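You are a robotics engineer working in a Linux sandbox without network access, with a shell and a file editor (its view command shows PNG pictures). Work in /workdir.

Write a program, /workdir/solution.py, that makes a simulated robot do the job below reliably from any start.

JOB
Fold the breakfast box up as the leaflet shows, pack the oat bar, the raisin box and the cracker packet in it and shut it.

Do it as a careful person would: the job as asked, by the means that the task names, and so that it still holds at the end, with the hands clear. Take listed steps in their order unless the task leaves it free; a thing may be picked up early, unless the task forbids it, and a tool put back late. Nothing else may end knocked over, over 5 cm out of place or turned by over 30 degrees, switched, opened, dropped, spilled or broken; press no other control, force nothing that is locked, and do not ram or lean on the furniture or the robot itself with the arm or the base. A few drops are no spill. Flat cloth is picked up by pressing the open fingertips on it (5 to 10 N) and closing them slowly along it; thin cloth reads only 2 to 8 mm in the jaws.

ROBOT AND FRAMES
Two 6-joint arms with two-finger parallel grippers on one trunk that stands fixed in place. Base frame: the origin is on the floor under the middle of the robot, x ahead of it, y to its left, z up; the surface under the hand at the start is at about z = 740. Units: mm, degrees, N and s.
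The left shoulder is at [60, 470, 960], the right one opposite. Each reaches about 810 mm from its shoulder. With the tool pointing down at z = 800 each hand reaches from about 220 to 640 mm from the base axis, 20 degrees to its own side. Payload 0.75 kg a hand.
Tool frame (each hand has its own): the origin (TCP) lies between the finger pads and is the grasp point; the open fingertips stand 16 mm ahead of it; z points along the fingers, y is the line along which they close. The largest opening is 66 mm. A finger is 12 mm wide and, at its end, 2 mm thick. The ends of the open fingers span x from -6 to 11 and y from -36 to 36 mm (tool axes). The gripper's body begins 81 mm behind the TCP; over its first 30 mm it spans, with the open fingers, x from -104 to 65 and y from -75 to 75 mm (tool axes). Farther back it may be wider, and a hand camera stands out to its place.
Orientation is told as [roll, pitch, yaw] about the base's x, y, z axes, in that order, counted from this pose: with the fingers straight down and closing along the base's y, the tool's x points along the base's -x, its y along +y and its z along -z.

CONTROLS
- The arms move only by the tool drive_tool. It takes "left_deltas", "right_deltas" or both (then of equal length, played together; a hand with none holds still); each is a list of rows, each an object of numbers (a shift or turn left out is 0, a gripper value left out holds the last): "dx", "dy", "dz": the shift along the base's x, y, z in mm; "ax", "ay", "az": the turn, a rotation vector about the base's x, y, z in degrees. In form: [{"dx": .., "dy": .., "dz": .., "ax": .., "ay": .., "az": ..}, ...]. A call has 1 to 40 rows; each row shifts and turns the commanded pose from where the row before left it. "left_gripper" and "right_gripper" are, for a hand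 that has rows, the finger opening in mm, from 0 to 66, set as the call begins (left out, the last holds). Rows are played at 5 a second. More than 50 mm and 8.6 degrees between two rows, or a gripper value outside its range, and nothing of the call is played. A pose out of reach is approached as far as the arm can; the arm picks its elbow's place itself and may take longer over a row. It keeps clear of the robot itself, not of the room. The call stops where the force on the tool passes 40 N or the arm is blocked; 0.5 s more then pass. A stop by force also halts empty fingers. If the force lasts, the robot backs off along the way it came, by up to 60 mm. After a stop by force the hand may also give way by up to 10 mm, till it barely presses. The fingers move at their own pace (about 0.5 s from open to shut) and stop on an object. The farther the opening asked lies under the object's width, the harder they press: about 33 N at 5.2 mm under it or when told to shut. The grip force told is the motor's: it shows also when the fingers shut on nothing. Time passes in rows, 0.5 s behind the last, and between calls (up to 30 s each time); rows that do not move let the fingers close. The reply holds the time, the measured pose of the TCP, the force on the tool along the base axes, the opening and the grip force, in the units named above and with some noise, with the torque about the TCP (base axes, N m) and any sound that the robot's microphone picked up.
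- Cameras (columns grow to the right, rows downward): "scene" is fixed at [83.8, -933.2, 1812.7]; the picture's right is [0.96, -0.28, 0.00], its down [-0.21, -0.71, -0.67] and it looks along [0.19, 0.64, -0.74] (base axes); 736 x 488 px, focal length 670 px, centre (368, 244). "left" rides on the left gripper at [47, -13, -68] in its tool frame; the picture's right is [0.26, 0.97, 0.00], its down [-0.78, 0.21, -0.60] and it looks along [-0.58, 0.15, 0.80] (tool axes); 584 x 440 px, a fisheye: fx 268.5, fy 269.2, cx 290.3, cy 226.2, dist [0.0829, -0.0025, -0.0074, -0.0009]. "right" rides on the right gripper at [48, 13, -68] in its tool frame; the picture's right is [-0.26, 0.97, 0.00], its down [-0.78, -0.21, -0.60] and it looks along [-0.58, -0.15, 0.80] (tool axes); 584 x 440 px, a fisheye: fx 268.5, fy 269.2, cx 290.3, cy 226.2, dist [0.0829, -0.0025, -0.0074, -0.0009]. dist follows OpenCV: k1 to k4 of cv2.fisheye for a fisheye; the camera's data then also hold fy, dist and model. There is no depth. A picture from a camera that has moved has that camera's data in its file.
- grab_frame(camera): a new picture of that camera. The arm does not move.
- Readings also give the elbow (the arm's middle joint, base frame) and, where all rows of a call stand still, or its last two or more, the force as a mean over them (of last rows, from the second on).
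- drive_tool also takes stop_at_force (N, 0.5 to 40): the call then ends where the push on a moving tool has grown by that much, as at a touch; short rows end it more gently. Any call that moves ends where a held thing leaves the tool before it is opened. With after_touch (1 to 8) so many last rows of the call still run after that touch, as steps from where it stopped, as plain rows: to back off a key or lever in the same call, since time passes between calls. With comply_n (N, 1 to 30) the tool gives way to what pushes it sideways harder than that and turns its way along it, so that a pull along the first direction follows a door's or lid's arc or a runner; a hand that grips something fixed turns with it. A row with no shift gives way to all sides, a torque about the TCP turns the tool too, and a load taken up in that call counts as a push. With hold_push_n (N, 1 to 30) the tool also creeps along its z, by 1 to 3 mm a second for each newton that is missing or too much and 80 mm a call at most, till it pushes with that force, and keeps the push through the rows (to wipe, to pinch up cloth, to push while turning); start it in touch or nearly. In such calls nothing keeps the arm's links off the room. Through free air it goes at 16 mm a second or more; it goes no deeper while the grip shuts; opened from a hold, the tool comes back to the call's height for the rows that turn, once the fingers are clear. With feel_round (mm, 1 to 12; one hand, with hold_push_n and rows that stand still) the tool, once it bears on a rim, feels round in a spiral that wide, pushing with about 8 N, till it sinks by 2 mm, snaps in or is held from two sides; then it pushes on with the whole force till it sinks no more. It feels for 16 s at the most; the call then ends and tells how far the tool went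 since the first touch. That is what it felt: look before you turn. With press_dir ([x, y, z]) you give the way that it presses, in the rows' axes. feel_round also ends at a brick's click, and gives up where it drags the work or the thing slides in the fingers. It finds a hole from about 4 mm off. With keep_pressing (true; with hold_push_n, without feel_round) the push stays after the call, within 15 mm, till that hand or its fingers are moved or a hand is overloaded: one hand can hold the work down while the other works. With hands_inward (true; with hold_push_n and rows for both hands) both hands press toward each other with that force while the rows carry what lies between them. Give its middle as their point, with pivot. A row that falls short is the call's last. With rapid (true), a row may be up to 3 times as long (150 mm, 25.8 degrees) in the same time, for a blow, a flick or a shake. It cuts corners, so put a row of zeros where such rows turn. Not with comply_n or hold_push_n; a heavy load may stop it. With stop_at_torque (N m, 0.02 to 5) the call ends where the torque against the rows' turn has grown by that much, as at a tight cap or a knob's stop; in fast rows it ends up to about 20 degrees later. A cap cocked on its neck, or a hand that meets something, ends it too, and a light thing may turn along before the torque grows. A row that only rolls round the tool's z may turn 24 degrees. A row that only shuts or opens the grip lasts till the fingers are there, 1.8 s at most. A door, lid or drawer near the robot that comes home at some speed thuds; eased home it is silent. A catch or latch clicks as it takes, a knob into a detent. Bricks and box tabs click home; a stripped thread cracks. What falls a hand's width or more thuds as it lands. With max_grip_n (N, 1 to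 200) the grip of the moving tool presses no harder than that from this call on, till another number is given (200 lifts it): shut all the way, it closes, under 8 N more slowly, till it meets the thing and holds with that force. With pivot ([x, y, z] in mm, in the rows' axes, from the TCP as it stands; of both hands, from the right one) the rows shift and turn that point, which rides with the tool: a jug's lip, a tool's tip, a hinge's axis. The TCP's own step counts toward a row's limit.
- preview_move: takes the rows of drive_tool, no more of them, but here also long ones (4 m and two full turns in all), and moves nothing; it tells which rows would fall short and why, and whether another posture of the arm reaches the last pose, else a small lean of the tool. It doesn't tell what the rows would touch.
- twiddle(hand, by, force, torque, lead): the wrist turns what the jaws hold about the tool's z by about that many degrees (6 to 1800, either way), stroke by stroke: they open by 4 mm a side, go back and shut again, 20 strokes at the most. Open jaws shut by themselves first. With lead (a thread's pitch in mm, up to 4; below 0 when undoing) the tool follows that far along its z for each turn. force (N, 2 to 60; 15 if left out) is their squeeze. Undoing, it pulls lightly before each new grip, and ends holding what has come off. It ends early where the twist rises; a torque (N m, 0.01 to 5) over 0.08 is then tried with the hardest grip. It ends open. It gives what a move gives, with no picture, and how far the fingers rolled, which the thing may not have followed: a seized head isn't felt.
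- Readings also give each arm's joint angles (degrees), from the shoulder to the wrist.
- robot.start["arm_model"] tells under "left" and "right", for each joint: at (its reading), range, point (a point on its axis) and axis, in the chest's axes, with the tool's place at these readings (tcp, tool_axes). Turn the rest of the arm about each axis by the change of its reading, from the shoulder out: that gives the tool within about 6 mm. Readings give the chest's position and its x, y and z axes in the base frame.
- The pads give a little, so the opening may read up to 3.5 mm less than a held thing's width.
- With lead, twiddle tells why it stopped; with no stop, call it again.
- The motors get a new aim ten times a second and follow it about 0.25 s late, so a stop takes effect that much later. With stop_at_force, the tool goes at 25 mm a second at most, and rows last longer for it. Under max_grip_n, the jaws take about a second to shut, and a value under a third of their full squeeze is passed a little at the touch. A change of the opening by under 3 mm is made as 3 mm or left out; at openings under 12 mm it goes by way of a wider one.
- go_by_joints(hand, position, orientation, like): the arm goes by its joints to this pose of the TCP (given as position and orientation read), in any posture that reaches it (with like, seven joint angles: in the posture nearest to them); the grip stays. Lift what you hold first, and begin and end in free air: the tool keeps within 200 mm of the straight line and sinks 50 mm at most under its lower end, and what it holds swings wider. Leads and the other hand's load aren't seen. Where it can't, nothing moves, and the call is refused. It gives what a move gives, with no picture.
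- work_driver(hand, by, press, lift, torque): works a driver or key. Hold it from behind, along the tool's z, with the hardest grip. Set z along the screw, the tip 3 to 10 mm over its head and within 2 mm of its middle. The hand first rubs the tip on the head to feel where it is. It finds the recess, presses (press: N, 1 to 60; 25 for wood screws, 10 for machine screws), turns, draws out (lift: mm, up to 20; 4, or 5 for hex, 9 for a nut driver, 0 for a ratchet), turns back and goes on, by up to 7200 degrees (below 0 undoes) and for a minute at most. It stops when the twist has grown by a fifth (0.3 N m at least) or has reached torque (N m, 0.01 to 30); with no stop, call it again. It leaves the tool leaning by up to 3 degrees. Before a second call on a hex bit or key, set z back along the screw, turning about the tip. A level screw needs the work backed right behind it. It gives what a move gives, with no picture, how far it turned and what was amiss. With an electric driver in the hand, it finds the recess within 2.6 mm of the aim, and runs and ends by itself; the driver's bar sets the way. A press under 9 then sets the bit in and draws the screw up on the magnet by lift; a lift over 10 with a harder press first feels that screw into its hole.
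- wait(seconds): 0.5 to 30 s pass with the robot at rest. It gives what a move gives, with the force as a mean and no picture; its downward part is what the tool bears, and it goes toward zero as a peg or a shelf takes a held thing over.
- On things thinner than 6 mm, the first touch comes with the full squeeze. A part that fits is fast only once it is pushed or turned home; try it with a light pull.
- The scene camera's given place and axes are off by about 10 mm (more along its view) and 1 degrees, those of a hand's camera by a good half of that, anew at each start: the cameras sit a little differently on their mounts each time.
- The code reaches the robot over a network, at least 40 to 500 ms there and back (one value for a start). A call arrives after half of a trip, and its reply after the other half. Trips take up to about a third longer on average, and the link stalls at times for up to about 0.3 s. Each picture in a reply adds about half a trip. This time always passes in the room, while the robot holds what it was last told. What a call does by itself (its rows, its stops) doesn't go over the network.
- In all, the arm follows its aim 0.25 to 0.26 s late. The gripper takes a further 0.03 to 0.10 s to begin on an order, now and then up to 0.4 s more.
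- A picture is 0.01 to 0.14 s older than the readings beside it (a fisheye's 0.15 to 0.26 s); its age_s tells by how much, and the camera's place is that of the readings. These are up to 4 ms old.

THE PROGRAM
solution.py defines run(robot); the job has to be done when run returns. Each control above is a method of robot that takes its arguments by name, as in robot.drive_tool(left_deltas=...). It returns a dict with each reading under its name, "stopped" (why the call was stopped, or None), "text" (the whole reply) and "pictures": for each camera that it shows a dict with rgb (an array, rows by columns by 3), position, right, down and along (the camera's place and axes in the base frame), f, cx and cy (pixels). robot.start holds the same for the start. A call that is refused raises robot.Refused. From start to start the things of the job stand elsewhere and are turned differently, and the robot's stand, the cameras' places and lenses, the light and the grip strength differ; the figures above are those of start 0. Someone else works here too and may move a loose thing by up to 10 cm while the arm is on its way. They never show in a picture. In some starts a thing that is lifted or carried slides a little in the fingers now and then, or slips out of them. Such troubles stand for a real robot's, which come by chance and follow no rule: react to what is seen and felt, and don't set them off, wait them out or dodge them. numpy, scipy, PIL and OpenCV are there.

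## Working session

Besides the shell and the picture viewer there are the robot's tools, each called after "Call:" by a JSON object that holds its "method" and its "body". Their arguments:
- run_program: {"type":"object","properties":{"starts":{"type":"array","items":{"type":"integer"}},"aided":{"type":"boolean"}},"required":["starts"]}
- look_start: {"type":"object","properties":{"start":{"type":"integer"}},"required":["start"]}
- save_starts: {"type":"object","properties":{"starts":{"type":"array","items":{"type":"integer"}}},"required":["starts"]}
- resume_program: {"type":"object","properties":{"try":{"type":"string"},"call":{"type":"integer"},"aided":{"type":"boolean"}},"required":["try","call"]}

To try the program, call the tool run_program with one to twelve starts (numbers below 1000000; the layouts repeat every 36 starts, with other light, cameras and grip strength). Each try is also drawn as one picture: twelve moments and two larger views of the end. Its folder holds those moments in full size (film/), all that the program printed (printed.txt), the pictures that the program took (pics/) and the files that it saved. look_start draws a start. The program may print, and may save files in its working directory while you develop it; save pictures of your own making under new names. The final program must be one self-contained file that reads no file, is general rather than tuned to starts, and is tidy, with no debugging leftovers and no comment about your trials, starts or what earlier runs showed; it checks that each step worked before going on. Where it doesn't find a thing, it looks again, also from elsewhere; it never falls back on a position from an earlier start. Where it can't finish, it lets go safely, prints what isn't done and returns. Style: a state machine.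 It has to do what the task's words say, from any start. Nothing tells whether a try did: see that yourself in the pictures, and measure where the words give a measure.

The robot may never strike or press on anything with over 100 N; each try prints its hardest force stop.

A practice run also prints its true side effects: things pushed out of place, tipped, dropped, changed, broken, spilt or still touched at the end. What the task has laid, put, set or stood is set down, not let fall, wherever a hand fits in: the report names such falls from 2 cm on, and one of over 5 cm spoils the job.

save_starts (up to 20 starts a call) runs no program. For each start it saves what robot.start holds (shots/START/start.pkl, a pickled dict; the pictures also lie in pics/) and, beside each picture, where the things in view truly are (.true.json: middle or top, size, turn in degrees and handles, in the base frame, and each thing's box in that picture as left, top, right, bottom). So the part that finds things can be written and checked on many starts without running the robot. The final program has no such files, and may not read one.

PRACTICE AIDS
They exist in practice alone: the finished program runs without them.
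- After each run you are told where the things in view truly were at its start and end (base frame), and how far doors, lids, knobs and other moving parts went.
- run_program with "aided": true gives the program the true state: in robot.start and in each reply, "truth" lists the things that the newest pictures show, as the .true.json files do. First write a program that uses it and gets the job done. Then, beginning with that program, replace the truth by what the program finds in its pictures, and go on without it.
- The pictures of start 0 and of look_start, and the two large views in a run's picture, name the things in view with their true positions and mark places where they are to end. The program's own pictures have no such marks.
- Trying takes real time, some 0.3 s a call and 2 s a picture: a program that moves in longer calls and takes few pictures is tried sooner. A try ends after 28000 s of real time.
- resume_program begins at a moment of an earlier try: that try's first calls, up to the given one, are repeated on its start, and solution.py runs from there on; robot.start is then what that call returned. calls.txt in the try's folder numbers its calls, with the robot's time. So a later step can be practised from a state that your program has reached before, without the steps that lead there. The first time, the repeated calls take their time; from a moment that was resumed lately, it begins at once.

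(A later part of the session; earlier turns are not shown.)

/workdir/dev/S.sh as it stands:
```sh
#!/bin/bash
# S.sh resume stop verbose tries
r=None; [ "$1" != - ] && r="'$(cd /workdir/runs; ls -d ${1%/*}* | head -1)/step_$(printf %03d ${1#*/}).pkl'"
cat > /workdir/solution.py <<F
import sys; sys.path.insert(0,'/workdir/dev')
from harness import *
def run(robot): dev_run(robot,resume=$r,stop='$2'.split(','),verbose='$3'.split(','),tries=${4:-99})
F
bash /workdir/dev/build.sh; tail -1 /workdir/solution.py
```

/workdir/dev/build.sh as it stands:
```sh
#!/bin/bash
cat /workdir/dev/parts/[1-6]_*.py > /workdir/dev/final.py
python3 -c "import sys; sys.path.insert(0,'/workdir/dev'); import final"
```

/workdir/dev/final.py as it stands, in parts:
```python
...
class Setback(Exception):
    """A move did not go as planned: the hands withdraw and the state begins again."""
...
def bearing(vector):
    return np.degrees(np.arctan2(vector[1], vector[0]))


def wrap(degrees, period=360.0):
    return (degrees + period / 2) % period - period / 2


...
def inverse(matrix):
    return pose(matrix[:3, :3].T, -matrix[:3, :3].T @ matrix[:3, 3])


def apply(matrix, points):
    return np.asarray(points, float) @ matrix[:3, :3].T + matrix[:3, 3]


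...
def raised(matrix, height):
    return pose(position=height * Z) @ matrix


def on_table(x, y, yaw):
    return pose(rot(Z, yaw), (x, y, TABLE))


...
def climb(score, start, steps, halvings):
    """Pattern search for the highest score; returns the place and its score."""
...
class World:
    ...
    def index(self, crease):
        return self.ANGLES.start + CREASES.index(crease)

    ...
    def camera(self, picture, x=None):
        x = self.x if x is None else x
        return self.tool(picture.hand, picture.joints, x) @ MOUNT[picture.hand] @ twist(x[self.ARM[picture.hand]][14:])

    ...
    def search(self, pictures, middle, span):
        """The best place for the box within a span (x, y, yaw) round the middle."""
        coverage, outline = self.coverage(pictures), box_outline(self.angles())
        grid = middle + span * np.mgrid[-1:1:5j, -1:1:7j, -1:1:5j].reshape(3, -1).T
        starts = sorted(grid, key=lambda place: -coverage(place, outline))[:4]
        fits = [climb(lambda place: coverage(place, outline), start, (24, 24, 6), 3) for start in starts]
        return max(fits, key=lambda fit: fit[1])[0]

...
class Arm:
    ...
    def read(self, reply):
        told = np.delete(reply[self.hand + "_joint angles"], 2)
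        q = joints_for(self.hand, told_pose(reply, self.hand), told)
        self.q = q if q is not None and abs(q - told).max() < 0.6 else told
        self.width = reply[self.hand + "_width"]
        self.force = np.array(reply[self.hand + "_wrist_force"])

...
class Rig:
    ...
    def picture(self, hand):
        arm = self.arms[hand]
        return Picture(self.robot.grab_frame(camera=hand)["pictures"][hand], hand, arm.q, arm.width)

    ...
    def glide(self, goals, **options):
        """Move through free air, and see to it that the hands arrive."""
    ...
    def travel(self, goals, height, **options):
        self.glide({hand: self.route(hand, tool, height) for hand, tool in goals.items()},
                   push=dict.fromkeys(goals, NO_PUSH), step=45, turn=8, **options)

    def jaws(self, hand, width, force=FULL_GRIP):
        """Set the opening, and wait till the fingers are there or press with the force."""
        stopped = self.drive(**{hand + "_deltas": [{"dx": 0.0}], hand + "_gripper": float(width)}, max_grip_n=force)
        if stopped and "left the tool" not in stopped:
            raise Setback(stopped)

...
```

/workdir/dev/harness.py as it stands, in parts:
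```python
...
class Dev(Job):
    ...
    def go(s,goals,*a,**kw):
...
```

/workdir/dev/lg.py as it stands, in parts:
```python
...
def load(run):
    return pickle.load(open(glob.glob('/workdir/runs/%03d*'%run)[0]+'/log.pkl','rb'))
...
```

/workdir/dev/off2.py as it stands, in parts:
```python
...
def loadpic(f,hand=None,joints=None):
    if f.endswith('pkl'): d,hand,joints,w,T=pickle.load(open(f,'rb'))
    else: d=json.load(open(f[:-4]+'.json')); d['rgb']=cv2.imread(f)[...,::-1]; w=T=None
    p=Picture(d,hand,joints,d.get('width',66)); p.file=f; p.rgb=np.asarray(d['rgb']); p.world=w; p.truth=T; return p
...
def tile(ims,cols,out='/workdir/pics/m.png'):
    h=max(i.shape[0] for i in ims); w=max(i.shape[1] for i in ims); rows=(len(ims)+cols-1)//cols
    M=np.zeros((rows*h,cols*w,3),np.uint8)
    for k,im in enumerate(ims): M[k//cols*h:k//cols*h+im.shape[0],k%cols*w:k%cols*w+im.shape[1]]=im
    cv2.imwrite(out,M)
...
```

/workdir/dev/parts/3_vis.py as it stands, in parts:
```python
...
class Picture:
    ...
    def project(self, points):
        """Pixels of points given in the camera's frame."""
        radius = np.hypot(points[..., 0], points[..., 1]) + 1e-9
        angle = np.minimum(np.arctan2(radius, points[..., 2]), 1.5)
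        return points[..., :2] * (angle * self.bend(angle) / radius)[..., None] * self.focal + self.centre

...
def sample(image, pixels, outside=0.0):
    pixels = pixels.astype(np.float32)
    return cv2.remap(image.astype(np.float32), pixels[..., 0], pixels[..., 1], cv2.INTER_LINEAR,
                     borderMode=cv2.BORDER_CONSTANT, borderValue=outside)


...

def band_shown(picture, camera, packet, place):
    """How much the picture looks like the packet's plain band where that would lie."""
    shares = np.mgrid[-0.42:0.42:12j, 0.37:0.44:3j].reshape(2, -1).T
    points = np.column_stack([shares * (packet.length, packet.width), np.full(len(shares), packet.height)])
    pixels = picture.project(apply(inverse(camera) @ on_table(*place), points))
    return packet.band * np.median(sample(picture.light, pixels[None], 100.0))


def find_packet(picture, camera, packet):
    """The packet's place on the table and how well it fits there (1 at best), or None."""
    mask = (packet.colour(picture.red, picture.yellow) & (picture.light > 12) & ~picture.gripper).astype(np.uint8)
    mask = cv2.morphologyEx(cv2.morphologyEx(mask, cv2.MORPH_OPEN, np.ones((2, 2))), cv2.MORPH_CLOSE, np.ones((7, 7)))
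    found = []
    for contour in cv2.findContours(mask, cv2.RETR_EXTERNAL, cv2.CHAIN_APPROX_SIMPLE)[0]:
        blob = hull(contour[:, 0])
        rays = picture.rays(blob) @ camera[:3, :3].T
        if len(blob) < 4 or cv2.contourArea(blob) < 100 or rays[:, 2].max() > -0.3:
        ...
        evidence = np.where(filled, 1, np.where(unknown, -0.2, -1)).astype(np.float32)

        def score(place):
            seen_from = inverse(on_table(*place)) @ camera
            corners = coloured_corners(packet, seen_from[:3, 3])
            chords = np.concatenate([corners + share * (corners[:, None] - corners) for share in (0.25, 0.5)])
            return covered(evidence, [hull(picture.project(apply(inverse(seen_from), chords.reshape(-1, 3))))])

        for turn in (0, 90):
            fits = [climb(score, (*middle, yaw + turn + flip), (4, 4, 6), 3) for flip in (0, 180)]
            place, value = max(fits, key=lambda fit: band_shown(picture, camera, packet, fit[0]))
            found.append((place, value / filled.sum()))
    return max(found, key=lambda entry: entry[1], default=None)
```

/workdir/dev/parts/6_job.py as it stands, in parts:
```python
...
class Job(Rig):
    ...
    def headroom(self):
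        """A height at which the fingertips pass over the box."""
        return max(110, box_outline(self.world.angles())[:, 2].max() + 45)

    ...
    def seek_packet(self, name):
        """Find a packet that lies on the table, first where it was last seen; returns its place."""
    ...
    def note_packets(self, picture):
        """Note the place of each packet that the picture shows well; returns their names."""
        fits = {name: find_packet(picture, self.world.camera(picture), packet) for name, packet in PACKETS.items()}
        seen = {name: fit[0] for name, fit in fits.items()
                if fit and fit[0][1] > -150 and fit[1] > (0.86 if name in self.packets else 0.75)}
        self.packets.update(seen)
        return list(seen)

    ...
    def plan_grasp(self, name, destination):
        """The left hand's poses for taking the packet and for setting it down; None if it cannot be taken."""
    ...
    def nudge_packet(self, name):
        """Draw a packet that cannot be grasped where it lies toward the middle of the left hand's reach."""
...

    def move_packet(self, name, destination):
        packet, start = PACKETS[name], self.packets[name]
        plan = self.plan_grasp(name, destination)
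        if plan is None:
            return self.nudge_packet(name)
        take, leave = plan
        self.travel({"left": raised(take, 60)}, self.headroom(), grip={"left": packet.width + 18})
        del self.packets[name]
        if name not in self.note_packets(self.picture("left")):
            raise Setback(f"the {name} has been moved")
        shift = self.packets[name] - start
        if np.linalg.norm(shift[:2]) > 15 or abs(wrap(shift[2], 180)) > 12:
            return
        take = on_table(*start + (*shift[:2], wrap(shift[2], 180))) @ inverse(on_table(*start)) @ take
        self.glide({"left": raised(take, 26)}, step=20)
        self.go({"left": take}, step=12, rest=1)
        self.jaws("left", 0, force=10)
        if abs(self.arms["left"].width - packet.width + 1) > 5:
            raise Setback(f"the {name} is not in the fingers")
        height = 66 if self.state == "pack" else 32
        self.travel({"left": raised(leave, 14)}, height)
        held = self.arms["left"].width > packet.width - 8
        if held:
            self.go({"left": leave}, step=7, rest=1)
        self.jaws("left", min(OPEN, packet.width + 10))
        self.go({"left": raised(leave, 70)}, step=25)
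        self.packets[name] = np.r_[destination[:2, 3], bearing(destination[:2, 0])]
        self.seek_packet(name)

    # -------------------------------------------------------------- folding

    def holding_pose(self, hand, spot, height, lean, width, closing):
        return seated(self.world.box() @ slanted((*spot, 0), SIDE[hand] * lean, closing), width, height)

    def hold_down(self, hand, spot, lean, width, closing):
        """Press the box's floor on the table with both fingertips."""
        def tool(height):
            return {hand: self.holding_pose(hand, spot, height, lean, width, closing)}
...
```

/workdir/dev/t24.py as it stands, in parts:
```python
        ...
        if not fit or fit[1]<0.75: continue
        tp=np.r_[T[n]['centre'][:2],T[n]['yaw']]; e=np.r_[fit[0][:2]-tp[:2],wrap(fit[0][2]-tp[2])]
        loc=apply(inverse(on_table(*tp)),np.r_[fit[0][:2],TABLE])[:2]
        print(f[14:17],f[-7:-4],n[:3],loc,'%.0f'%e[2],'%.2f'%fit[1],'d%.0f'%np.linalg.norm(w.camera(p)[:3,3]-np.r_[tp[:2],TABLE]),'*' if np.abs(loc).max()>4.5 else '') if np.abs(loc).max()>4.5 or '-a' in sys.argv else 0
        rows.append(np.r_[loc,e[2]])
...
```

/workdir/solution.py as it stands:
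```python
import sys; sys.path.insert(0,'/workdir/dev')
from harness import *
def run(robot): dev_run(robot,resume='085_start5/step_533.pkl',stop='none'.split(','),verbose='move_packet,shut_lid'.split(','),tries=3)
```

View /workdir/pics/m.png

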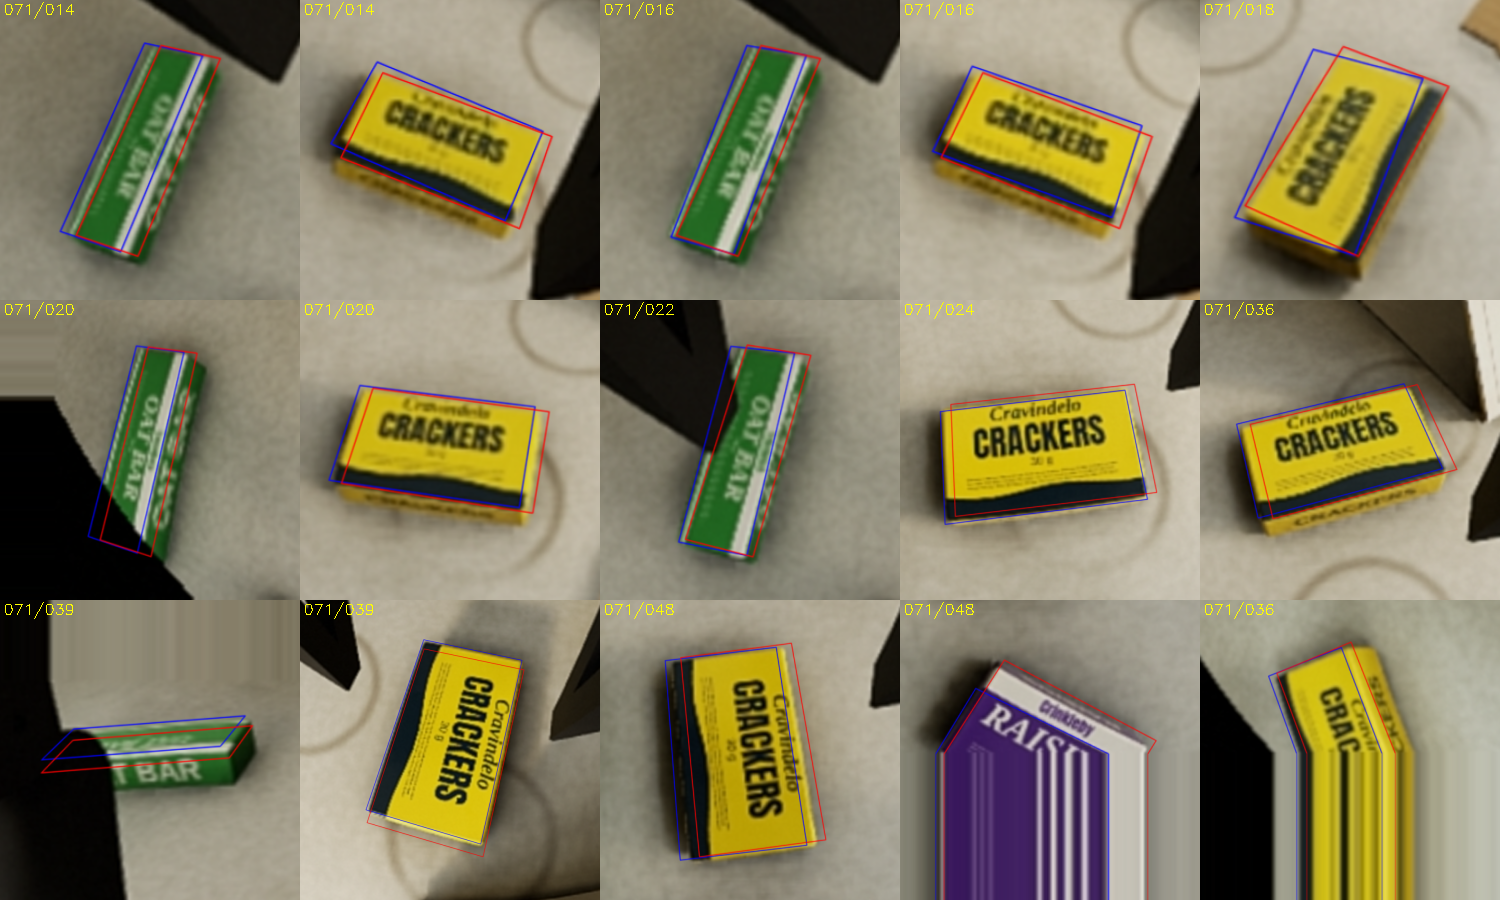

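```bash
cd /workdir/dev; cat > t25.py <<'E'
from off2 import *
ims=[]
for r,c,n in(('086_start5',552,'oat bar'),('086_start5',580,'cracker packet'),('086_start5',594,'raisin box')):
    w,file,hand,joints,T=pickle.load(open('/workdir/runs/%s/pk_%03d.pkl'%(r,c),'rb')); p=loadpic(file,hand,joints); P=PACKETS[n]
    tp=np.r_[T[n]['centre'][:2],T[n]['yaw']]
    g=np.mgrid[-0.7:0.7:280j,-0.7:0.7:280j].T
    pts=np.concatenate([g*(P.length,P.width),np.full(g.shape[:2]+(1,),P.height)],2)
    px=p.project(apply(inverse(w.camera(p))@on_table(*tp),pts))
    im=np.dstack([sample(p.rgb[...,k],px) for k in(2,1,0)]).astype(np.uint8); ims.append(cv2.resize(im[::-1],(460,280)))
    m=sample(P.colour(p.red,p.yellow),px)[:,60:220].mean(1)
    print(n,np.round(m.reshape(28,10).mean(1),1))
tile(ims,3)
E
python3 t25.py
```

```text
oat bar [0.  0.  0.  0.  0.4 1.  0.1 0.8 1.  1.  1.  1.  1.  1.  1.  0.7 0.7 0.7 0.7 0.8 0.6 0.  0.2 0.1 0.  0.  0.  0. ]
cracker packet [0.  0.  0.  0.  0.  0.  0.  0.4 1.  1.  1.  1.  1.  1.  1.  1.  0.9 0.9 0.9 1.  1.  1.  1.  1.  0.3 0.  0.  0. ]
raisin box [0.  0.  0.  0.9 0.5 0.3 1.  1.  1.  1.  1.  1.  1.  0.7 0.4 0.4 0.4 0.6 0.9 0.  0.  0.1 0.  0.  0.  0.  0.  0. ]
```

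View /workdir/pics/m.png

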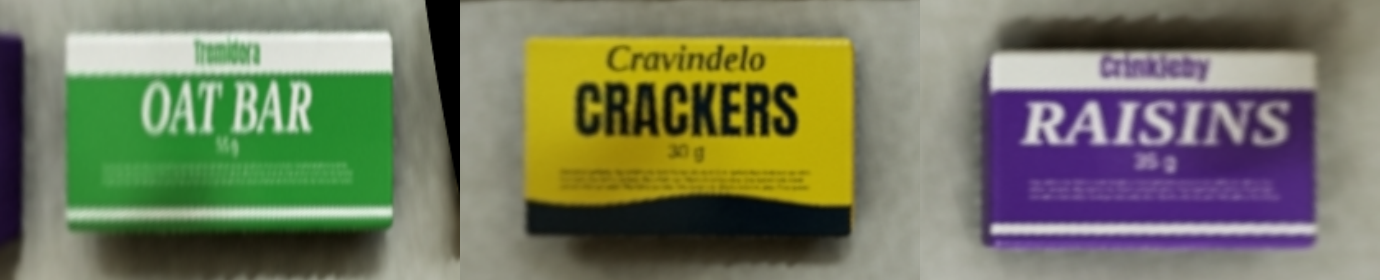

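```bash
cd /workdir/dev; python3 - <<'E'
p='parts/3_vis.py'; s=open(p).read()
old=s[s.index("def band_shown"):s.index("def find_packet(")]
new='''def print_shown(picture, camera, packet, place):
    """How much the picture looks like the packet's plain band and its large lettering where those would lie."""
    points = [[(along * packet.length, across * packet.width, packet.height) for along in np.linspace(-0.3, 0.3, 40)]
              for across in (0.41, 0.12 * packet.band, 0.2 * packet.band)]
    shade = np.log(6 + sample(picture.light, picture.project(apply(inverse(camera) @ on_table(*place), points)), 100.0))
    return packet.band * np.median(shade[0]) + 3 * shade[1:].std(1).mean()


'''
s=s.replace(old,new).replace("band_shown(","print_shown(")
open(p,'w').write(s)
E
bash build.sh; python3 - <<'E'
s=open('/workdir/dev/t24.py').read()
s=s.replace("e=np.r_[fit[0][:2]-tp[:2],wrap(fit[0][2]-tp[2])]","e=np.r_[fit[0][:2]-tp[:2],wrap(fit[0][2]-tp[2]-90*(1-P.band))]").replace("if np.abs(loc).max()>4.5 or '-a'","if abs(e[2])>90 or np.abs(loc).max()>7 or '-a'")
open('/workdir/dev/t24.py','w').write(s)
E
python3 t24.py
```

```text
071 014 oat [ 0.7 -9.9] -180 0.95 d441 *
071 020 oat [ 0.4 -9.2] -0 0.89 d426 *
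071 039 oat [  7.8 -10.4] 6 0.82 d397 *
071 048 cra [ 0.7 -7.4] -0 0.92 d232 *
071 048 rai [ -2.6 -12.8] 2 0.88 d238 *
071 018 cra [-2.4  8. ] -173 0.84 d350 *
071 039 cra [ 2.9 -8.5] 1 0.90 d274 *
071 068 oat [ 0.5 -4.6] -180 0.89 d222 *
080 384 oat [-5.4 -8.5] 7 0.79 d425 *
080 388 rai [ 7.3 -0.1] -2 0.81 d367 *
086 552 oat [-0.5 -6.6] -180 0.90 d156 *
086 561 cra [ -4.6 -10. ] -7 0.93 d324 *
086 561 rai [7.1 4.3] 8 0.79 d412 *
086 563 rai [7.1 0.1] -1 0.82 d364 *
086 580 rai [8.  2.2] 4 0.77 d316 *
086 603 cra [2.1 8.8] 180 0.87 d258 *
71 flipped 5 rms [3.5 4.7]
```

```bash
cd /workdir/dev; cat > t26.py <<'E'
from off2 import *
o=final.print_shown
def ps(p,c,P,pl):
    v=o(p,c,P,pl); print('  ',np.round(pl,1),'%.2f'%v); return v
final.print_shown=ps
for r,c,n in(('086_start5',552,'oat bar'),('071_start5',68,'oat bar'),('086_start5',603,'cracker packet')):
    w,file,hand,joints,T=pickle.load(open('/workdir/runs/%s/pk_%03d.pkl'%(r,c),'rb')); p=loadpic(file,hand,joints); P=PACKETS[n]
    print(n,T[n]['centre'],T[n]['yaw']); print(find_packet(p,w.camera(p),P))
E
python3 t26.py
```

```text
oat bar [478.0, 354.0, 750.0] -180.0
   [478.5 360.6   0.1] 4.08
   [478.5 352.6 179.4] 6.46
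   [478.5 360.6   0.1] 4.08
   [478.5 360.6 360.1] 4.08
(array([478.5, 360.6,   0.1]), np.float64(0.9006985235751707))
oat bar [478.0, 354.0, 750.0] -180.0
   [477.5 358.6   0.2] 3.43
   [477.5 352.6 180.2] 6.23
   [477.5 358.6   0.2] 3.43
   [477.5 358.6 360.2] 3.43
(array([477.5, 358.6,   0.2]), np.float64(0.8877271996139617))
cracker packet [348.0, 198.0, 753.0] 90.0
   [339.2 200.1  90. ] -3.92
   [351.2 201.1 270. ] -2.93
   [339.2 200.1  90. ] -3.92
   [339.2 200.1 450. ] -3.92
(array([339.2, 200.1,  90. ]), np.float64(0.870527000650618))
```

```bash
cd /workdir/dev; python3 - <<'E'
p='parts/3_vis.py'; s=open(p).read()
old=s[s.index("        for turn in (0, 90):"):s.index("    return max(found")]
new='''        fits = [climb(score, (*middle, yaw + turn), (4, 4, 6), 3) for turn in (0, 90, 180, 270)]
        best = max(value for _, value in fits) / filled.sum()
        likely = [place for place, value in fits if value / filled.sum() > best - 0.15]
        found.append((max(likely, key=lambda place: print_shown(picture, camera, packet, place)), best))
'''
s=s.replace(old,new)
open(p,'w').write(s)
E
bash build.sh; python3 t24.py
```

```text
071 014 oat [ 0.7 -7.9] 2 0.95 d441 *
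071 020 oat [ 0.4 -9.2] -0 0.94 d426 *
071 039 oat [  8.3 -10.4] 0 0.91 d397 *
071 048 oat [  0.6 -10.5] -180 0.82 d252 *
071 048 cra [ 0.7 -7.4] -0 0.92 d232 *
071 018 cra [-2.4  8. ] -173 0.84 d350 *
071 022 rai [ 4.6 -7.2] 179 0.75 d291 *
071 039 cra [ 2.9 -8.5] 1 0.90 d274 *
080 384 oat [-5.4 -8.5] 7 0.88 d425 *
080 388 rai [ 7.3 -0.1] -2 0.82 d367 *
086 561 cra [ -4.6 -10. ] -7 0.93 d324 *
086 561 rai [7.1 4.3] 8 0.79 d412 *
086 563 rai [7.1 0.1] -1 0.82 d364 *
086 580 rai [8.  2.2] 4 0.77 d316 *
73 flipped 3 rms [3.5 4.3]
```

```bash
cd /workdir/dev; python3 - <<'E'
p='parts/6_job.py'; s=open(p).read()
old=s[s.index("    def move_packet("):s.index("    # -------------------------------------------------------------- folding")]
new='''    def move_packet(self, name, destination):
        packet, start = PACKETS[name], self.packets[name]
        plan = self.plan_grasp(name, destination)
        if plan is None:
            return self.nudge_packet(name)
        take, leave = plan
        self.travel({"left": raised(take, 60)}, self.headroom(), grip={"left": packet.width + 22})
        del self.packets[name]
        if name not in self.note_packets(self.picture("left")):
            raise Setback(f"the {name} has been moved")
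        shift = self.packets[name] - start
        if np.linalg.norm(shift[:2]) > 15 or abs(wrap(shift[2], 180)) > 12:
            return
        take = on_table(*start + (*shift[:2], wrap(shift[2], 180))) @ inverse(on_table(*start)) @ take
        self.glide({"left": raised(take, 26)}, step=20)
        self.go({"left": take}, step=7, rest=1)
        self.jaws("left", 0, force=10)
        if abs(self.arms["left"].width - packet.width + 1) > 5:
            raise Setback(f"the {name} is not in the fingers")
        try:
            self.set_down(packet, leave)
        except Setback:
            self.goal["left"] = self.at("left")
            self.set_down(packet, take)
            raise
        self.packets[name] = np.r_[destination[:2, 3], bearing(destination[:2, 0])]
        self.seek_packet(name)

    def set_down(self, packet, tool):
        """Carry the packet in the left hand to this pose and let go of it there."""
        self.travel({"left": raised(tool, 14)}, 70 if self.state == "pack" else 32)
        if self.arms["left"].width > packet.width - 8:
            self.go({"left": tool}, step=6, rest=1)
        self.jaws("left", packet.width + 10)
        self.go({"left": raised(tool, 70)}, step=25)

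'''
s=s.replace(old,new)
open(p,'w').write(s)
E
bash S.sh - none none 99
```

```text
def run(robot): dev_run(robot,resume=None,stop='none'.split(','),verbose='none'.split(','),tries=99)
```

Call:
{"method": "run_program", "body": {"starts": [1,7,8,9], "aided": true}}

```text
start 1: the program ran to its end; ended at 728 s after 389 calls; force stops 0; side effects: none; picture: runs/087_start1/film.png
truly, at the start (base frame, mm): breakfast box middle [297.0, -42.0, 741.0], turned 159.0 degrees; oat bar middle [374.0, 444.0, 750.0], turned -178.0 degrees; breakfast box inside top [296.0, -44.0, 743.0], turned 159.0 degrees; raisin box middle [284.0, 334.0, 749.0], turned -128.0 degrees; cracker packet middle [483.0, 199.0, 750.0], turned -101.0 degrees; breakfast box left side middle [409.0, -86.0, 741.0], turned to 0.0 degrees (shut 90.0, open 0.0); breakfast box front wall middle [342.0, 75.0, 741.0], turned to -0.0 degrees (shut 90.0, open 0.0); breakfast box left front ear middle [455.0, 33.0, 741.0], turned to -0.0 degrees (shut 90.0, open 0.0); breakfast box wall top middle [352.0, 100.0, 741.0], turned to -0.0 degrees (shut 90.0, open 0.0); breakfast box inner wall middle [362.0, 126.0, 741.0], turned to 0.0 degrees (shut 90.0, open 0.0); breakfast box back wall middle [251.0, -160.0, 741.0], turned to -0.0 degrees (shut 90.0, open 0.0); breakfast box right side middle [184.0, 1.0, 741.0], turned to 0.0 degrees (shut 90.0, open 0.0); breakfast box left back ear middle [364.0, -203.0, 741.0], turned to 0.0 degrees (shut 90.0, open 0.0); breakfast box right front ear middle [231.0, 120.0, 741.0], turned to -0.0 degrees (shut 90.0, open 0.0); breakfast box right back ear middle [139.0, -115.0, 741.0], turned to 0.0 degrees (shut 90.0, open 0.0); breakfast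 box lid middle [208.0, -272.0, 741.0], turned to 0.0 degrees (shut 90.0, open 0.0)
truly, at the end (base frame, mm): breakfast box middle [384.0, 143.0, 741.0], turned 180.0 degrees; oat bar middle [374.0, 444.0, 750.0], turned -178.0 degrees; breakfast box inside top [384.0, 141.0, 743.0], turned 180.0 degrees; raisin box middle [284.0, 334.0, 749.0], turned -128.0 degrees; cracker packet middle [391.0, 337.0, 750.0], turned -6.0 degrees; breakfast box lid middle [382.0, -97.0, 784.0], turned to -2.2 degrees (shut 90.0, open 0.0); breakfast box right lid wing middle [271.0, -99.0, 785.0], turned to 0.2 degrees (shut 90.0, open 0.0); breakfast box lid flap middle [381.0, -208.0, 817.0], turned to 0.9 degrees (shut 90.0, open 0.0); breakfast box right back ear middle [314.0, 45.0, 765.0], turned to 88.6 degrees (shut 90.0, open 0.0); breakfast box back wall middle [383.0, 18.0, 749.0], turned to 18.6 degrees (shut 90.0, open 0.0); breakfast box left lid wing middle [493.0, -101.0, 785.0], turned to 0.2 degrees (shut 90.0, open 0.0); breakfast box left back ear middle [453.0, 43.0, 766.0], turned to 87.7 degrees (shut 90.0, open 0.0); breakfast box right side middle [288.0, 144.0, 766.0], turned to 90.6 degrees (shut 90.0, open 0.0); breakfast box left side middle [481.0, 142.0, 766.0], turned to 89.9 degrees (shut 90.0, open 0.0); breakfast box wall top middle [385.0, 241.0, 790.0], turned to 80.4 degrees (shut 90.0, open 0.0); breakfast box inner wall middle [385.0, 238.0, 767.0], turned to 98.7 degrees (shut 90.0, open 0.0)
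truly, parts that move: breakfast box left side turns from 90 (shut) to 0 (open) degrees: 0 at the start, 0 to 161.4 on the way, 89.9 at the end; breakfast box front wall turns from 90 (shut) to 0 (open) degrees: -0 at the start, -0.2 to 90.6 on the way, 89.5 at the end; breakfast box left front ear turns from 90 (shut) to 0 (open) degrees: -0 at the start, -78.8 to 167.6 on the way, 89.6 at the end; breakfast box wall top turns from 90 (shut) to 0 (open) degrees: -0 at the start, -1.1 to 101.9 on the way, 80.4 at the end; breakfast box inner wall turns from 90 (shut) to 0 (open) degrees: 0 at the start, 0 to 112 on the way, 98.7 at the end; breakfast box back wall turns from 90 (shut) to 0 (open) degrees: -0 at the start, -0.9 to 81.1 on the way, 18.6 at the end; breakfast box right side turns from 90 (shut) to 0 (open) degrees: 0 at the start, 0 to 160.9 on the way, 90.6 at the end; breakfast box left back ear turns from 90 (shut) to 0 (open) degrees: 0 at the start, -78.9 to 165 on the way, 87.7 at the end
Setback at the lid's wings: the right hand cannot reach its goal
Setback at the lid's wings: the right hand cannot reach its goal
Setback at the lid's wings: the right hand cannot reach its goal
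Gave up (setbacks at the lid's wings: 3 tries). Not done: the lid's wings, the lid's flap, packing, shutting the lid.

start 7: the program ran to its end; ended at 1160 s after 631 calls; force stops 1, the hardest at 40 N; side effects: none; picture: runs/087_start7/film.png
truly, at the start (base frame, mm): breakfast box middle [345.0, -253.0, 741.0], turned -167.0 degrees; oat bar middle [371.0, 179.0, 750.0], turned 144.0 degrees; breakfast box inside top [345.0, -254.0, 743.0], turned -167.0 degrees; raisin box middle [502.0, 145.0, 749.0], turned 68.0 degrees; cracker packet middle [398.0, 76.0, 750.0], turned -170.0 degrees; breakfast box front wall middle [316.0, -130.0, 741.0], turned to -0.0 degrees (shut 90.0, open 0.0); breakfast box wall top middle [310.0, -104.0, 741.0], turned to -0.0 degrees (shut 90.0, open 0.0); breakfast box inner wall middle [304.0, -77.0, 741.0], turned to 0.0 degrees (shut 90.0, open 0.0); breakfast box right front ear middle [199.0, -156.0, 741.0], turned to -0.0 degrees (shut 90.0, open 0.0); breakfast box left front ear middle [433.0, -101.0, 741.0], turned to -0.0 degrees (shut 90.0, open 0.0); breakfast box right side middle [227.0, -280.0, 741.0], turned to 0.0 degrees (shut 90.0, open 0.0); breakfast box left side middle [462.0, -226.0, 741.0], turned to 0.0 degrees (shut 90.0, open 0.0); breakfast box back wall middle [373.0, -375.0, 741.0], turned to -0.0 degrees (shut 90.0, open 0.0); breakfast box right back ear middle [255.0, -402.0, 741.0], turned to 0.0 degrees (shut 90.0, open 0.0); breakfast box left back ear middle [490.0, -348.0, 741.0], turned to 0.0 degrees (shut 90.0, open 0.0); leaflet middle [692.0, -207.0, 873.0], turned -79.0 degrees
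truly, at the end (base frame, mm): breakfast box wall top middle [386.0, 270.0, 790.0], turned to 80.1 degrees (shut 90.0, open 0.0); breakfast box front wall middle [386.0, 274.0, 766.0], turned to 89.5 degrees (shut 90.0, open 0.0); breakfast box inner wall middle [386.0, 267.0, 767.0], turned to 99.0 degrees (shut 90.0, open 0.0); breakfast box back wall middle [380.0, 69.0, 766.0], turned to 87.5 degrees (shut 90.0, open 0.0); breakfast box lid middle [383.0, 165.0, 786.0], turned to 94.4 degrees (shut 90.0, open 0.0); breakfast box left side middle [480.0, 169.0, 766.0], turned to 89.7 degrees (shut 90.0, open 0.0); breakfast box right side middle [287.0, 175.0, 766.0], turned to 90.3 degrees (shut 90.0, open 0.0); leaflet middle [693.0, -207.0, 873.0], turned -79.0 degrees
truly, parts that move: breakfast box front wall turns from 90 (shut) to 0 (open) degrees: -0 at the start, -0.2 to 90.6 on the way, 89.5 at the end; breakfast box wall top turns from 90 (shut) to 0 (open) degrees: -0 at the start, -0.8 to 97.9 on the way, 80.1 at the end; breakfast box inner wall turns from 90 (shut) to 0 (open) degrees: 0 at the start, 0 to 112.9 on the way, 99 at the end; breakfast box right front ear turns from 90 (shut) to 0 (open) degrees: -0 at the start, -77 to 164.2 on the way, 89.6 at the end; breakfast box left front ear turns from 90 (shut) to 0 (open) degrees: -0 at the start, -76.9 to 165.9 on the way, 89.6 at the end; breakfast box right side turns from 90 (shut) to 0 (open) degrees: 0 at the start, 0 to 160.7 on the way, 90.3 at the end; breakfast box left side turns from 90 (shut) to 0 (open) degrees: 0 at the start, 0 to 160.7 on the way, 89.7 at the end; breakfast box back wall turns from 90 (shut) to 0 (open) degrees: -0 at the start, -0.7 to 90.5 on the way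, 87.5 at the end
Setback at the lid's wings: stopped in row 6 (left hand): the force on the tool passed its limit at 40 N (the readings are from after the stop); the commanded pose is now the measured one
Setback at shutting the lid: the box has been moved
The box is folded, packed and shut.

start 8: the program ran to its end; ended at 1083 s after 621 calls; force stops 1, the hardest at 40 N; side effects: none; picture: runs/087_start8/film.png
truly, at the start (base frame, mm): breakfast box middle [383.0, -159.0, 741.0], turned -160.0 degrees; oat bar middle [528.0, 174.0, 750.0], turned 154.0 degrees; breakfast box inside top [384.0, -160.0, 743.0], turned -160.0 degrees; raisin box middle [526.0, 34.0, 749.0], turned 112.0 degrees; cracker packet middle [361.0, 187.0, 750.0], turned 11.0 degrees; breakfast box right side middle [270.0, -201.0, 741.0], turned to 0.0 degrees (shut 90.0, open 0.0); breakfast box back wall middle [427.0, -277.0, 741.0], turned to -0.0 degrees (shut 90.0, open 0.0); breakfast box right back ear middle [314.0, -318.0, 741.0], turned to 0.0 degrees (shut 90.0, open 0.0); breakfast box left side middle [496.0, -117.0, 741.0], turned to 0.0 degrees (shut 90.0, open 0.0); breakfast box front wall middle [339.0, -41.0, 741.0], turned to -0.0 degrees (shut 90.0, open 0.0); breakfast box right front ear middle [226.0, -81.0, 741.0], turned to -0.0 degrees (shut 90.0, open 0.0); breakfast box left back ear middle [540.0, -234.0, 741.0], turned to 0.0 degrees (shut 90.0, open 0.0); breakfast box wall top middle [330.0, -15.0, 741.0], turned to 0.0 degrees (shut 90.0, open 0.0); breakfast box inner wall middle [321.0, 10.0, 741.0], turned to 0.0 degrees (shut 90.0, open 0.0); breakfast box left front ear middle [452.0, 3.0, 741.0], turned to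 -0.0 degrees (shut 90.0, open 0.0); breakfast box lid middle [469.0, -390.0, 741.0], turned to 0.0 degrees (shut 90.0, open 0.0)
truly, at the end (base frame, mm): breakfast box inside top [373.0, 178.0, 743.0], turned -180.0 degrees; breakfast box wall top middle [373.0, 278.0, 790.0], turned to 80.0 degrees (shut 90.0, open 0.0); breakfast box front wall middle [373.0, 281.0, 766.0], turned to 89.5 degrees (shut 90.0, open 0.0); breakfast box inner wall middle [373.0, 274.0, 767.0], turned to 99.0 degrees (shut 90.0, open 0.0); breakfast box lid flap middle [373.0, 270.0, 763.0], turned to 85.3 degrees (shut 90.0, open 0.0); breakfast box back wall middle [373.0, 77.0, 766.0], turned to 87.5 degrees (shut 90.0, open 0.0); breakfast box lid middle [373.0, 172.0, 786.0], turned to 94.4 degrees (shut 90.0, open 0.0); breakfast box left side middle [469.0, 179.0, 766.0], turned to 89.8 degrees (shut 90.0, open 0.0); breakfast box right side middle [276.0, 179.0, 766.0], turned to 90.2 degrees (shut 90.0, open 0.0); breakfast box right lid wing middle [280.0, 175.0, 767.0], turned to 88.1 degrees (shut 90.0, open 0.0)
truly, parts that move: breakfast box right side turns from 90 (shut) to 0 (open) degrees: 0 at the start, 0 to 160.6 on the way, 90.2 at the end; breakfast box back wall turns from 90 (shut) to 0 (open) degrees: -0 at the start, -0.8 to 90.5 on the way, 87.5 at the end; breakfast box right back ear turns from 90 (shut) to 0 (open) degrees: 0 at the start, -76.8 to 166.5 on the way, 89.4 at the end; breakfast box left side turns from 90 (shut) to 0 (open) degrees: 0 at the start, 0 to 161.1 on the way, 89.8 at the end; breakfast box front wall turns from 90 (shut) to 0 (open) degrees: -0 at the start, -0.2 to 90.6 on the way, 89.5 at the end; breakfast box right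 front ear turns from 90 (shut) to 0 (open) degrees: -0 at the start, -76.8 to 164.1 on the way, 89.6 at the end; breakfast box left back ear turns from 90 (shut) to 0 (open) degrees: 0 at the start, -78.7 to 167.4 on the way, 89.4 at the end; breakfast box wall top turns from 90 (shut) to 0 (open) degrees: 0 at the start, -0.2 to 97.8 on the way, 80 at the end
Setback at the lid's wings: stopped in row 1 (left hand): the force on the tool passed its limit at 40 N (the readings are from after the stop); the commanded pose is now the measured one
The box is folded, packed and shut.

start 9: the program ran to its end; ended at 725 s after 419 calls; force stops 0; side effects: none; picture: runs/087_start9/film.png
truly, at the start (base frame, mm): breakfast box middle [478.0, 0.0, 741.0], turned -168.0 degrees; oat bar middle [336.0, 332.0, 750.0], turned -125.0 degrees; breakfast box inside top [478.0, -2.0, 743.0], turned -168.0 degrees; raisin box middle [592.0, 311.0, 749.0], turned 118.0 degrees; cracker packet middle [447.0, 304.0, 750.0], turned -109.0 degrees; breakfast box right side middle [360.0, -26.0, 741.0], turned to 0.0 degrees (shut 90.0, open 0.0); breakfast box right back ear middle [387.0, -148.0, 741.0], turned to 0.0 degrees (shut 90.0, open 0.0); breakfast box right front ear middle [333.0, 99.0, 741.0], turned to -0.0 degrees (shut 90.0, open 0.0); breakfast box back wall middle [504.0, -123.0, 741.0], turned to -0.0 degrees (shut 90.0, open 0.0); breakfast box front wall middle [451.0, 123.0, 741.0], turned to -0.0 degrees (shut 90.0, open 0.0); breakfast box wall top middle [446.0, 149.0, 741.0], turned to 0.0 degrees (shut 90.0, open 0.0); breakfast box inner wall middle [440.0, 176.0, 741.0], turned to 0.0 degrees (shut 90.0, open 0.0);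 breakfast box right lid wing middle [422.0, -268.0, 741.0], turned to 0.0 degrees (shut 90.0, open 0.0); breakfast box left side middle [596.0, 25.0, 741.0], turned to 0.0 degrees (shut 90.0, open 0.0); breakfast box lid middle [530.0, -241.0, 741.0], turned to 0.0 degrees (shut 90.0, open 0.0); breakfast box left back ear middle [622.0, -97.0, 741.0], turned to 0.0 degrees (shut 90.0, open 0.0)
truly, at the end (base frame, mm): breakfast box middle [385.0, -50.0, 741.0], turned 179.0 degrees; oat bar middle [578.0, 245.0, 750.0], turned -179.0 degrees; breakfast box inside top [385.0, -51.0, 743.0], turned 179.0 degrees; raisin box middle [592.0, 311.0, 749.0], turned 118.0 degrees; cracker packet middle [360.0, 344.0, 750.0], turned -179.0 degrees; breakfast box wall top middle [386.0, 49.0, 790.0], turned to 79.7 degrees (shut 90.0, open 0.0); breakfast box inner wall middle [386.0, 45.0, 767.0], turned to 99.3 degrees (shut 90.0, open 0.0); breakfast box front wall middle [386.0, 52.0, 766.0], turned to 89.5 degrees (shut 90.0, open 0.0); breakfast box lid middle [381.0, -296.0, 742.0], turned to -0.0 degrees (shut 90.0, open 0.0); breakfast box right back ear middle [314.0, -147.0, 765.0], turned to 89.7 degrees (shut 90.0, open 0.0); breakfast box left back ear middle [453.0, -150.0, 765.0], turned to 87.1 degrees (shut 90.0, open 0.0); breakfast box back wall middle [383.0, -175.0, 742.0], turned to 0.0 degrees (shut 90.0, open 0.0); breakfast box left side middle [481.0, -51.0, 766.0], turned to 90.0 degrees (shut 90.0, open 0.0); breakfast box right lid wing middle [271.0, -298.0, 742.0], turned to 0.2 degrees (shut 90.0, open 0.0); breakfast box left lid wing middle [492.0, -301.0, 742.0], turned to 0.2 degrees (shut 90.0, open 0.0); breakfast box lid flap middle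 [380.0, -412.0, 742.0], turned to 0.2 degrees (shut 90.0, open 0.0)
truly, parts that move: breakfast box right side turns from 90 (shut) to 0 (open) degrees: 0 at the start, 0 to 152.2 on the way, 90.2 at the end; breakfast box right back ear turns from 90 (shut) to 0 (open) degrees: 0 at the start, -46.4 to 167.2 on the way, 89.7 at the end; breakfast box right front ear turns from 90 (shut) to 0 (open) degrees: -0 at the start, -46.4 to 164.3 on the way, 89.6 at the end; breakfast box back wall turns from 90 (shut) to 0 (open) degrees: -0 at the start, -0.3 to 0.2 on the way, 0 at the end; breakfast box front wall turns from 90 (shut) to 0 (open) degrees: -0 at the start, -0.2 to 90.5 on the way, 89.5 at the end; breakfast box wall top turns from 90 (shut) to 0 (open) degrees: 0 at the start, -0.3 to 103 on the way, 79.7 at the end; breakfast box inner wall turns from 90 (shut) to 0 (open) degrees: 0 at the start, 0 to 111.4 on the way, 99.3 at the end; breakfast box right lid wing turns from 90 (shut) to 0 (open) degrees: 0 at the start, 0 to 0.2 on the way, 0.2 at the end
Setback at moving the tray: the raisin box is not found
Setback at moving the tray: the raisin box is not found
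Setback at moving the tray: the raisin box is not found
Gave up (setbacks at moving the tray: 3 tries). Not done: moving the tray, the back wall, the lid's wings, the lid's flap, packing, shutting the lid.
```

```bash
cd /workdir; cat > dev/C.sh <<'E'
#!/bin/bash
# condensed logs
n=${1:-$(ls /workdir/runs | tail -1 | cut -c1-3)}
python3 - /workdir/runs/${n}_* <<'P'
import sys,re
for d in sys.argv[1:]:
    print('==',d.split('/')[-1]); out=[]
    for l in open(d+'/log.txt'):
        l=re.sub(' +',' ',l.strip())
        if l.startswith('>'):
            w=l[2:].split(); out.append('\n'*0+w[0].replace('fold_','')+''.join(':'+x[0] for x in w[1:] if x not in('right','left')))
        elif l.startswith('survey') or l.startswith('blank'):
            m=re.search(r'^\w+ (\d+) .*err \[(.*?)\] *(tilt\d+)? *(\d+/\d+)(.*)',l)
            if not m: out.append('('+l[7:]+')'); continue
            e=[float(v) for v in m[2].split()]; s=[]
            if max(abs(e[0]),abs(e[1]))>3 or abs(e[2])>1.2: s.append('ERR[%s]'%m[2])
            if m[3]: s.append(m[3])
            for k,a,b in re.findall(r'(\w+) (-?\d+)/(-?[\d.]+)',m[5]):
                if abs(float(a)-float(b))>8: s.append('%s %s/%.0f'%(k,a,float(b)))
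                elif k in('ns','fs','inner','nw','fw','tuck','front','lid') and not(k in('ns','fs') and float(b)>85 and 'ear' in ' '.join(out[-3:])): s.append('%s %.0f'%(k,float(b)))
            out.append('(%s)'%' '.join([m[1]]+s))
        elif l.startswith('STOP'): out.append('STOP%s:%s'%(l.split()[1],'left tool' if 'left the tool' in l else re.sub(r'.*\((\w)\w+ hand\).*at (\d+) N.*',r'\1\2N',l)[:40]))
        elif l.startswith('PRINT'): 
            if 'stopped in' not in l: out.append('\n  !!'+l[6:90])
        elif l.startswith('TEXT'): out.append('"'+l[5:60]+'"')
        elif l.startswith('END') or l.startswith('Trace') or 'Error' in l or l.startswith('File'): out.append(l)
    print(' '.join(out))
P
E
bash dev/C.sh
```

```text
== 087_start1
move_packet:c:p (39 ERR[3.7 2.8 0.5]) drag_blank (49 ERR[2.1 3.2 0.3]) drag_blank (59 ERR[1.2 3.2 0.3]) (77 ERR[-0.5 5.6 0.3]) nip:n:s (88 ERR[0.1 5.5 0.3]) sweep:n:s (118 ERR[-0.5 5.9 0.4]) move_box (129 ERR[-0.5 5.7 0.3]) nip:f:s (141 ERR[-0.1 6.1 0.3]) sweep:f:s (174 ERR[-0.1 6.1 0.4]) move_box (185 ERR[-0.3 6.2 0.3]) ear:n:n:b:e (203 ERR[-0.2 6.1 0.3]) ear:f:f:b:e (221 ERR[-0.2 5.7 0.4]) ear:n:n:f:e (239 ERR[0.0 5.6 0.3]) ear:f:f:f:e (257 ERR[-0.1 5.6 0.4]) nip:i (269 ERR[-0.4 4.8 0.4] inner 9) break_wall_top (289 ERR[-0.5 3.6 0.3] front 28) lock_front "301 heard: click, click" (307 ERR[-0.4 5.2 0.3] front 90 top 101/80 inner 99) move_box (328 ERR[-1.9 5.1 0.4]) break_back_wall (344 ERR[-2.3 4.4 0.2] lid -2) raise_back_wall (356 ERR[-1.7 5.0 0.5] lid -1) start_wing:n 
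  !!Setback at the lid's wings: the right hand cannot reach its goal let_go (365 ERR[-2.1 5.1 0.7] lid -2) start_wing:n 
  !!Setback at the lid's wings: the right hand cannot reach its goal let_go (374 ERR[-2.3 5.0 0.7] lid -2) start_wing:n 
  !!Setback at the lid's wings: the right hand cannot reach its goal let_go (383 ERR[-2.5 5.3 0.8] lid -2) start_wing:n let_go 
  !!Gave up (setbacks at the lid's wings: 3 tries). Not done: the lid's wings, the lid's END 389 t 727.7
== 087_start7
move_packet:o:b move_packet:c:p move_packet:r:b (69) drag_blank (79 ERR[-2.7 3.1 0.9]) drag_blank (89 ERR[-3.2 2.5 0.8]) (107 ERR[-0.2 7.0 0.8]) nip:n:s (118 ERR[-0.1 6.8 0.9]) sweep:n:s (151 ERR[-0.4 7.4 0.8]) move_box (162 ERR[-0.2 6.8 0.9]) nip:f:s (174 ERR[-0.1 7.0 0.8]) sweep:f:s (205 ERR[0.2 6.7 0.9]) move_box (216 ERR[0.1 6.8 0.9]) ear:n:n:b:e (234 ERR[0.3 6.6 0.8]) ear:f:f:b:e (252 ERR[0.2 6.2 0.8]) ear:n:n:f:e (270 ERR[0.2 5.9 0.8]) ear:f:f:f:e (288 ERR[0.3 5.4 0.8]) nip:i (299 ERR[0.3 4.5 0.9] inner 11) break_wall_top (319 ERR[-0.2 4.0 1.0] front 34 top 23/42) lock_front "331 heard: click, click" (337 ERR[0.1 5.7 1.0] front 28/90 top 103/80 inner 99) lock_front (355 ERR[-0.4 6.3 0.9] front 90 top 101/80 inner 99) move_box (372 ERR[-2.2 6.2 0.6]) break_back_wall (388 ERR[-3.4 6.4 0.7] lid -2) raise_back_wall (400 ERR[-2.7 5.2 1.1] lid -1) start_wing:n STOP405:l40N let_go (412 ERR[-3.4 6.0 1.2] lid -2 nw 15) wing:n sweep:n:w (442 ERR[-3.4 5.8 0.3] lid -1 nw 88) move_box (453 ERR[-2.8 5.4 1.0]) start_wing:f (464 ERR[-3.1 5.2 0.3] lid -2 fw 3) move_box (475 ERR[-3.7 5.8 0.9]) start_wing:f (486 ERR[-2.9 6.0 1.1] lid -2 fw 3) start_wing:f (497 ERR[-3.6 6.0 0.5] lid -2 fw 17) move_box (508 ERR[-3.8 6.2 1.3]) wing:f sweep:f:w (543 ERR[-3.9 5.4 0.6] lid -2 fw 97) tuck (558 ERR[-3.3 5.9 0.8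] lid -1 tuck 54) move_packet:o:b move_packet:c:p move_packet:r:b shut_lid 
  !!Setback at shutting the lid: the box has been moved let_go (609 ERR[-4.6 5.1 1.1] lid -1 tuck 109/54 nw 87 fw 105/97) shut_lid (631 ERR[-3.9 5.8 1.2] lid 94 tuck 50/85 fw 105/96) 
  !!The box is folded, packed and shut. END 631 t 1159.1
== 087_start8
move_packet:c:p move_packet:o:b move_packet:r:b move_packet:r:b move_packet:r:b move_packet:r:b move_packet:r:b move_packet:r:b (88 ERR[6.5 1.1 0.4]) drag_blank (98 ERR[5.6 1.2 0.2]) drag_blank (108 ERR[5.9 1.2 0.4]) (126 ERR[8.2 4.2 0.3]) nip:n:s (137 ERR[8.3 4.2 0.2]) sweep:n:s (167 ERR[7.8 4.6 0.2]) move_box (178 ERR[8.1 4.6 0.2]) nip:f:s (190 ERR[7.9 4.6 0.3]) sweep:f:s (223 ERR[8.5 4.4 0.3]) move_box (234 ERR[8.5 3.9 0.3]) ear:n:n:b:e (252 ERR[8.4 4.3 0.3]) ear:f:f:b:e (270 ERR[8.7 3.2 0.2]) ear:n:n:f:e (288 ERR[8.5 3.0 0.2]) ear:f:f:f:e (306 ERR[8.3 3.0 0.3]) nip:i (317 ERR[8.6 2.2 0.2] inner 10) break_wall_top (337 ERR[7.8 2.2 0.4] front 36) lock_front "349 heard: click, click" (355 ERR[8.9 3.3 0.3] front 90 top 101/80 inner 99) move_box (368 ERR[7.0 3.8 0.2]) break_back_wall (384 ERR[6.3 4.2 0.2] lid -1) raise_back_wall (396 ERR[7.2 3.7 0.5] lid -1) start_wing:n (407 ERR[6.2 4.0 0.9] lid -2 nw 14) wing:n sweep:n:w (436 ERR[6.0 3.6 -0.2] lid -1 nw 88) move_box (447 ERR[5.6 3.7 0.5]) start_wing:f "452 left hand out of reach, approached as far as the ar" STOP453:l40N let_go (461 ERR[6.0 3.6 -0.1] lid -2 fw 7) move_box (472 ERR[5.5 4.0 0.7]) start_wing:f (483 ERR[5.8 3.3 0.8] lid -2 fw 8) start_wing:f (494 ERR[5.2 3.8 0.5] lid -2 fw 22) move_box (505 ERR[5.4 4.2 -0.0] fw 22) wing:f sweep:f:w (540 ERR[6.2 3.7 0.6] lid -2 fw 96) tuck (556 ERR[6.1 4.2 0.5] lid -1 tuck 58) move_packet:o:b move_packet:c:p move_packet:r:b shut_lid (621 ERR[7.6 5.6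 0.7] lid 94 tuck 50/85) 
  !!The box is folded, packed and shut. END 621 t 1083.0
== 087_start9
move_packet:o:b move_packet:c:p (47) drag_blank (57) drag_blank (67) (85) nip:n:s (96) sweep:n:s (125) sweep:n:s (158) move_box (169) nip:f:s (181) sweep:f:s (214) move_box (225) ear:n:n:b:e (243) ear:f:f:b:e (261) ear:n:n:f:e (279) ear:f:f:f:e (297) nip:i (308 inner 10) break_wall_top (328 ERR[-2.5 -3.2 -0.4] front 30 inner 9) lock_front "340 heard: click, click" (346 front 90 top 94/80 inner 109/99) 
  !!Setback at moving the tray: the raisin box is not found let_go (365) 
  !!Setback at moving the tray: the raisin box is not found let_go (384) 
  !!Setback at moving the tray: the raisin box is not found let_go (403) let_go 
  !!Gave up (setbacks at moving the tray: 3 tries). Not done: moving the tray, the back  END 419 t 724.6
```

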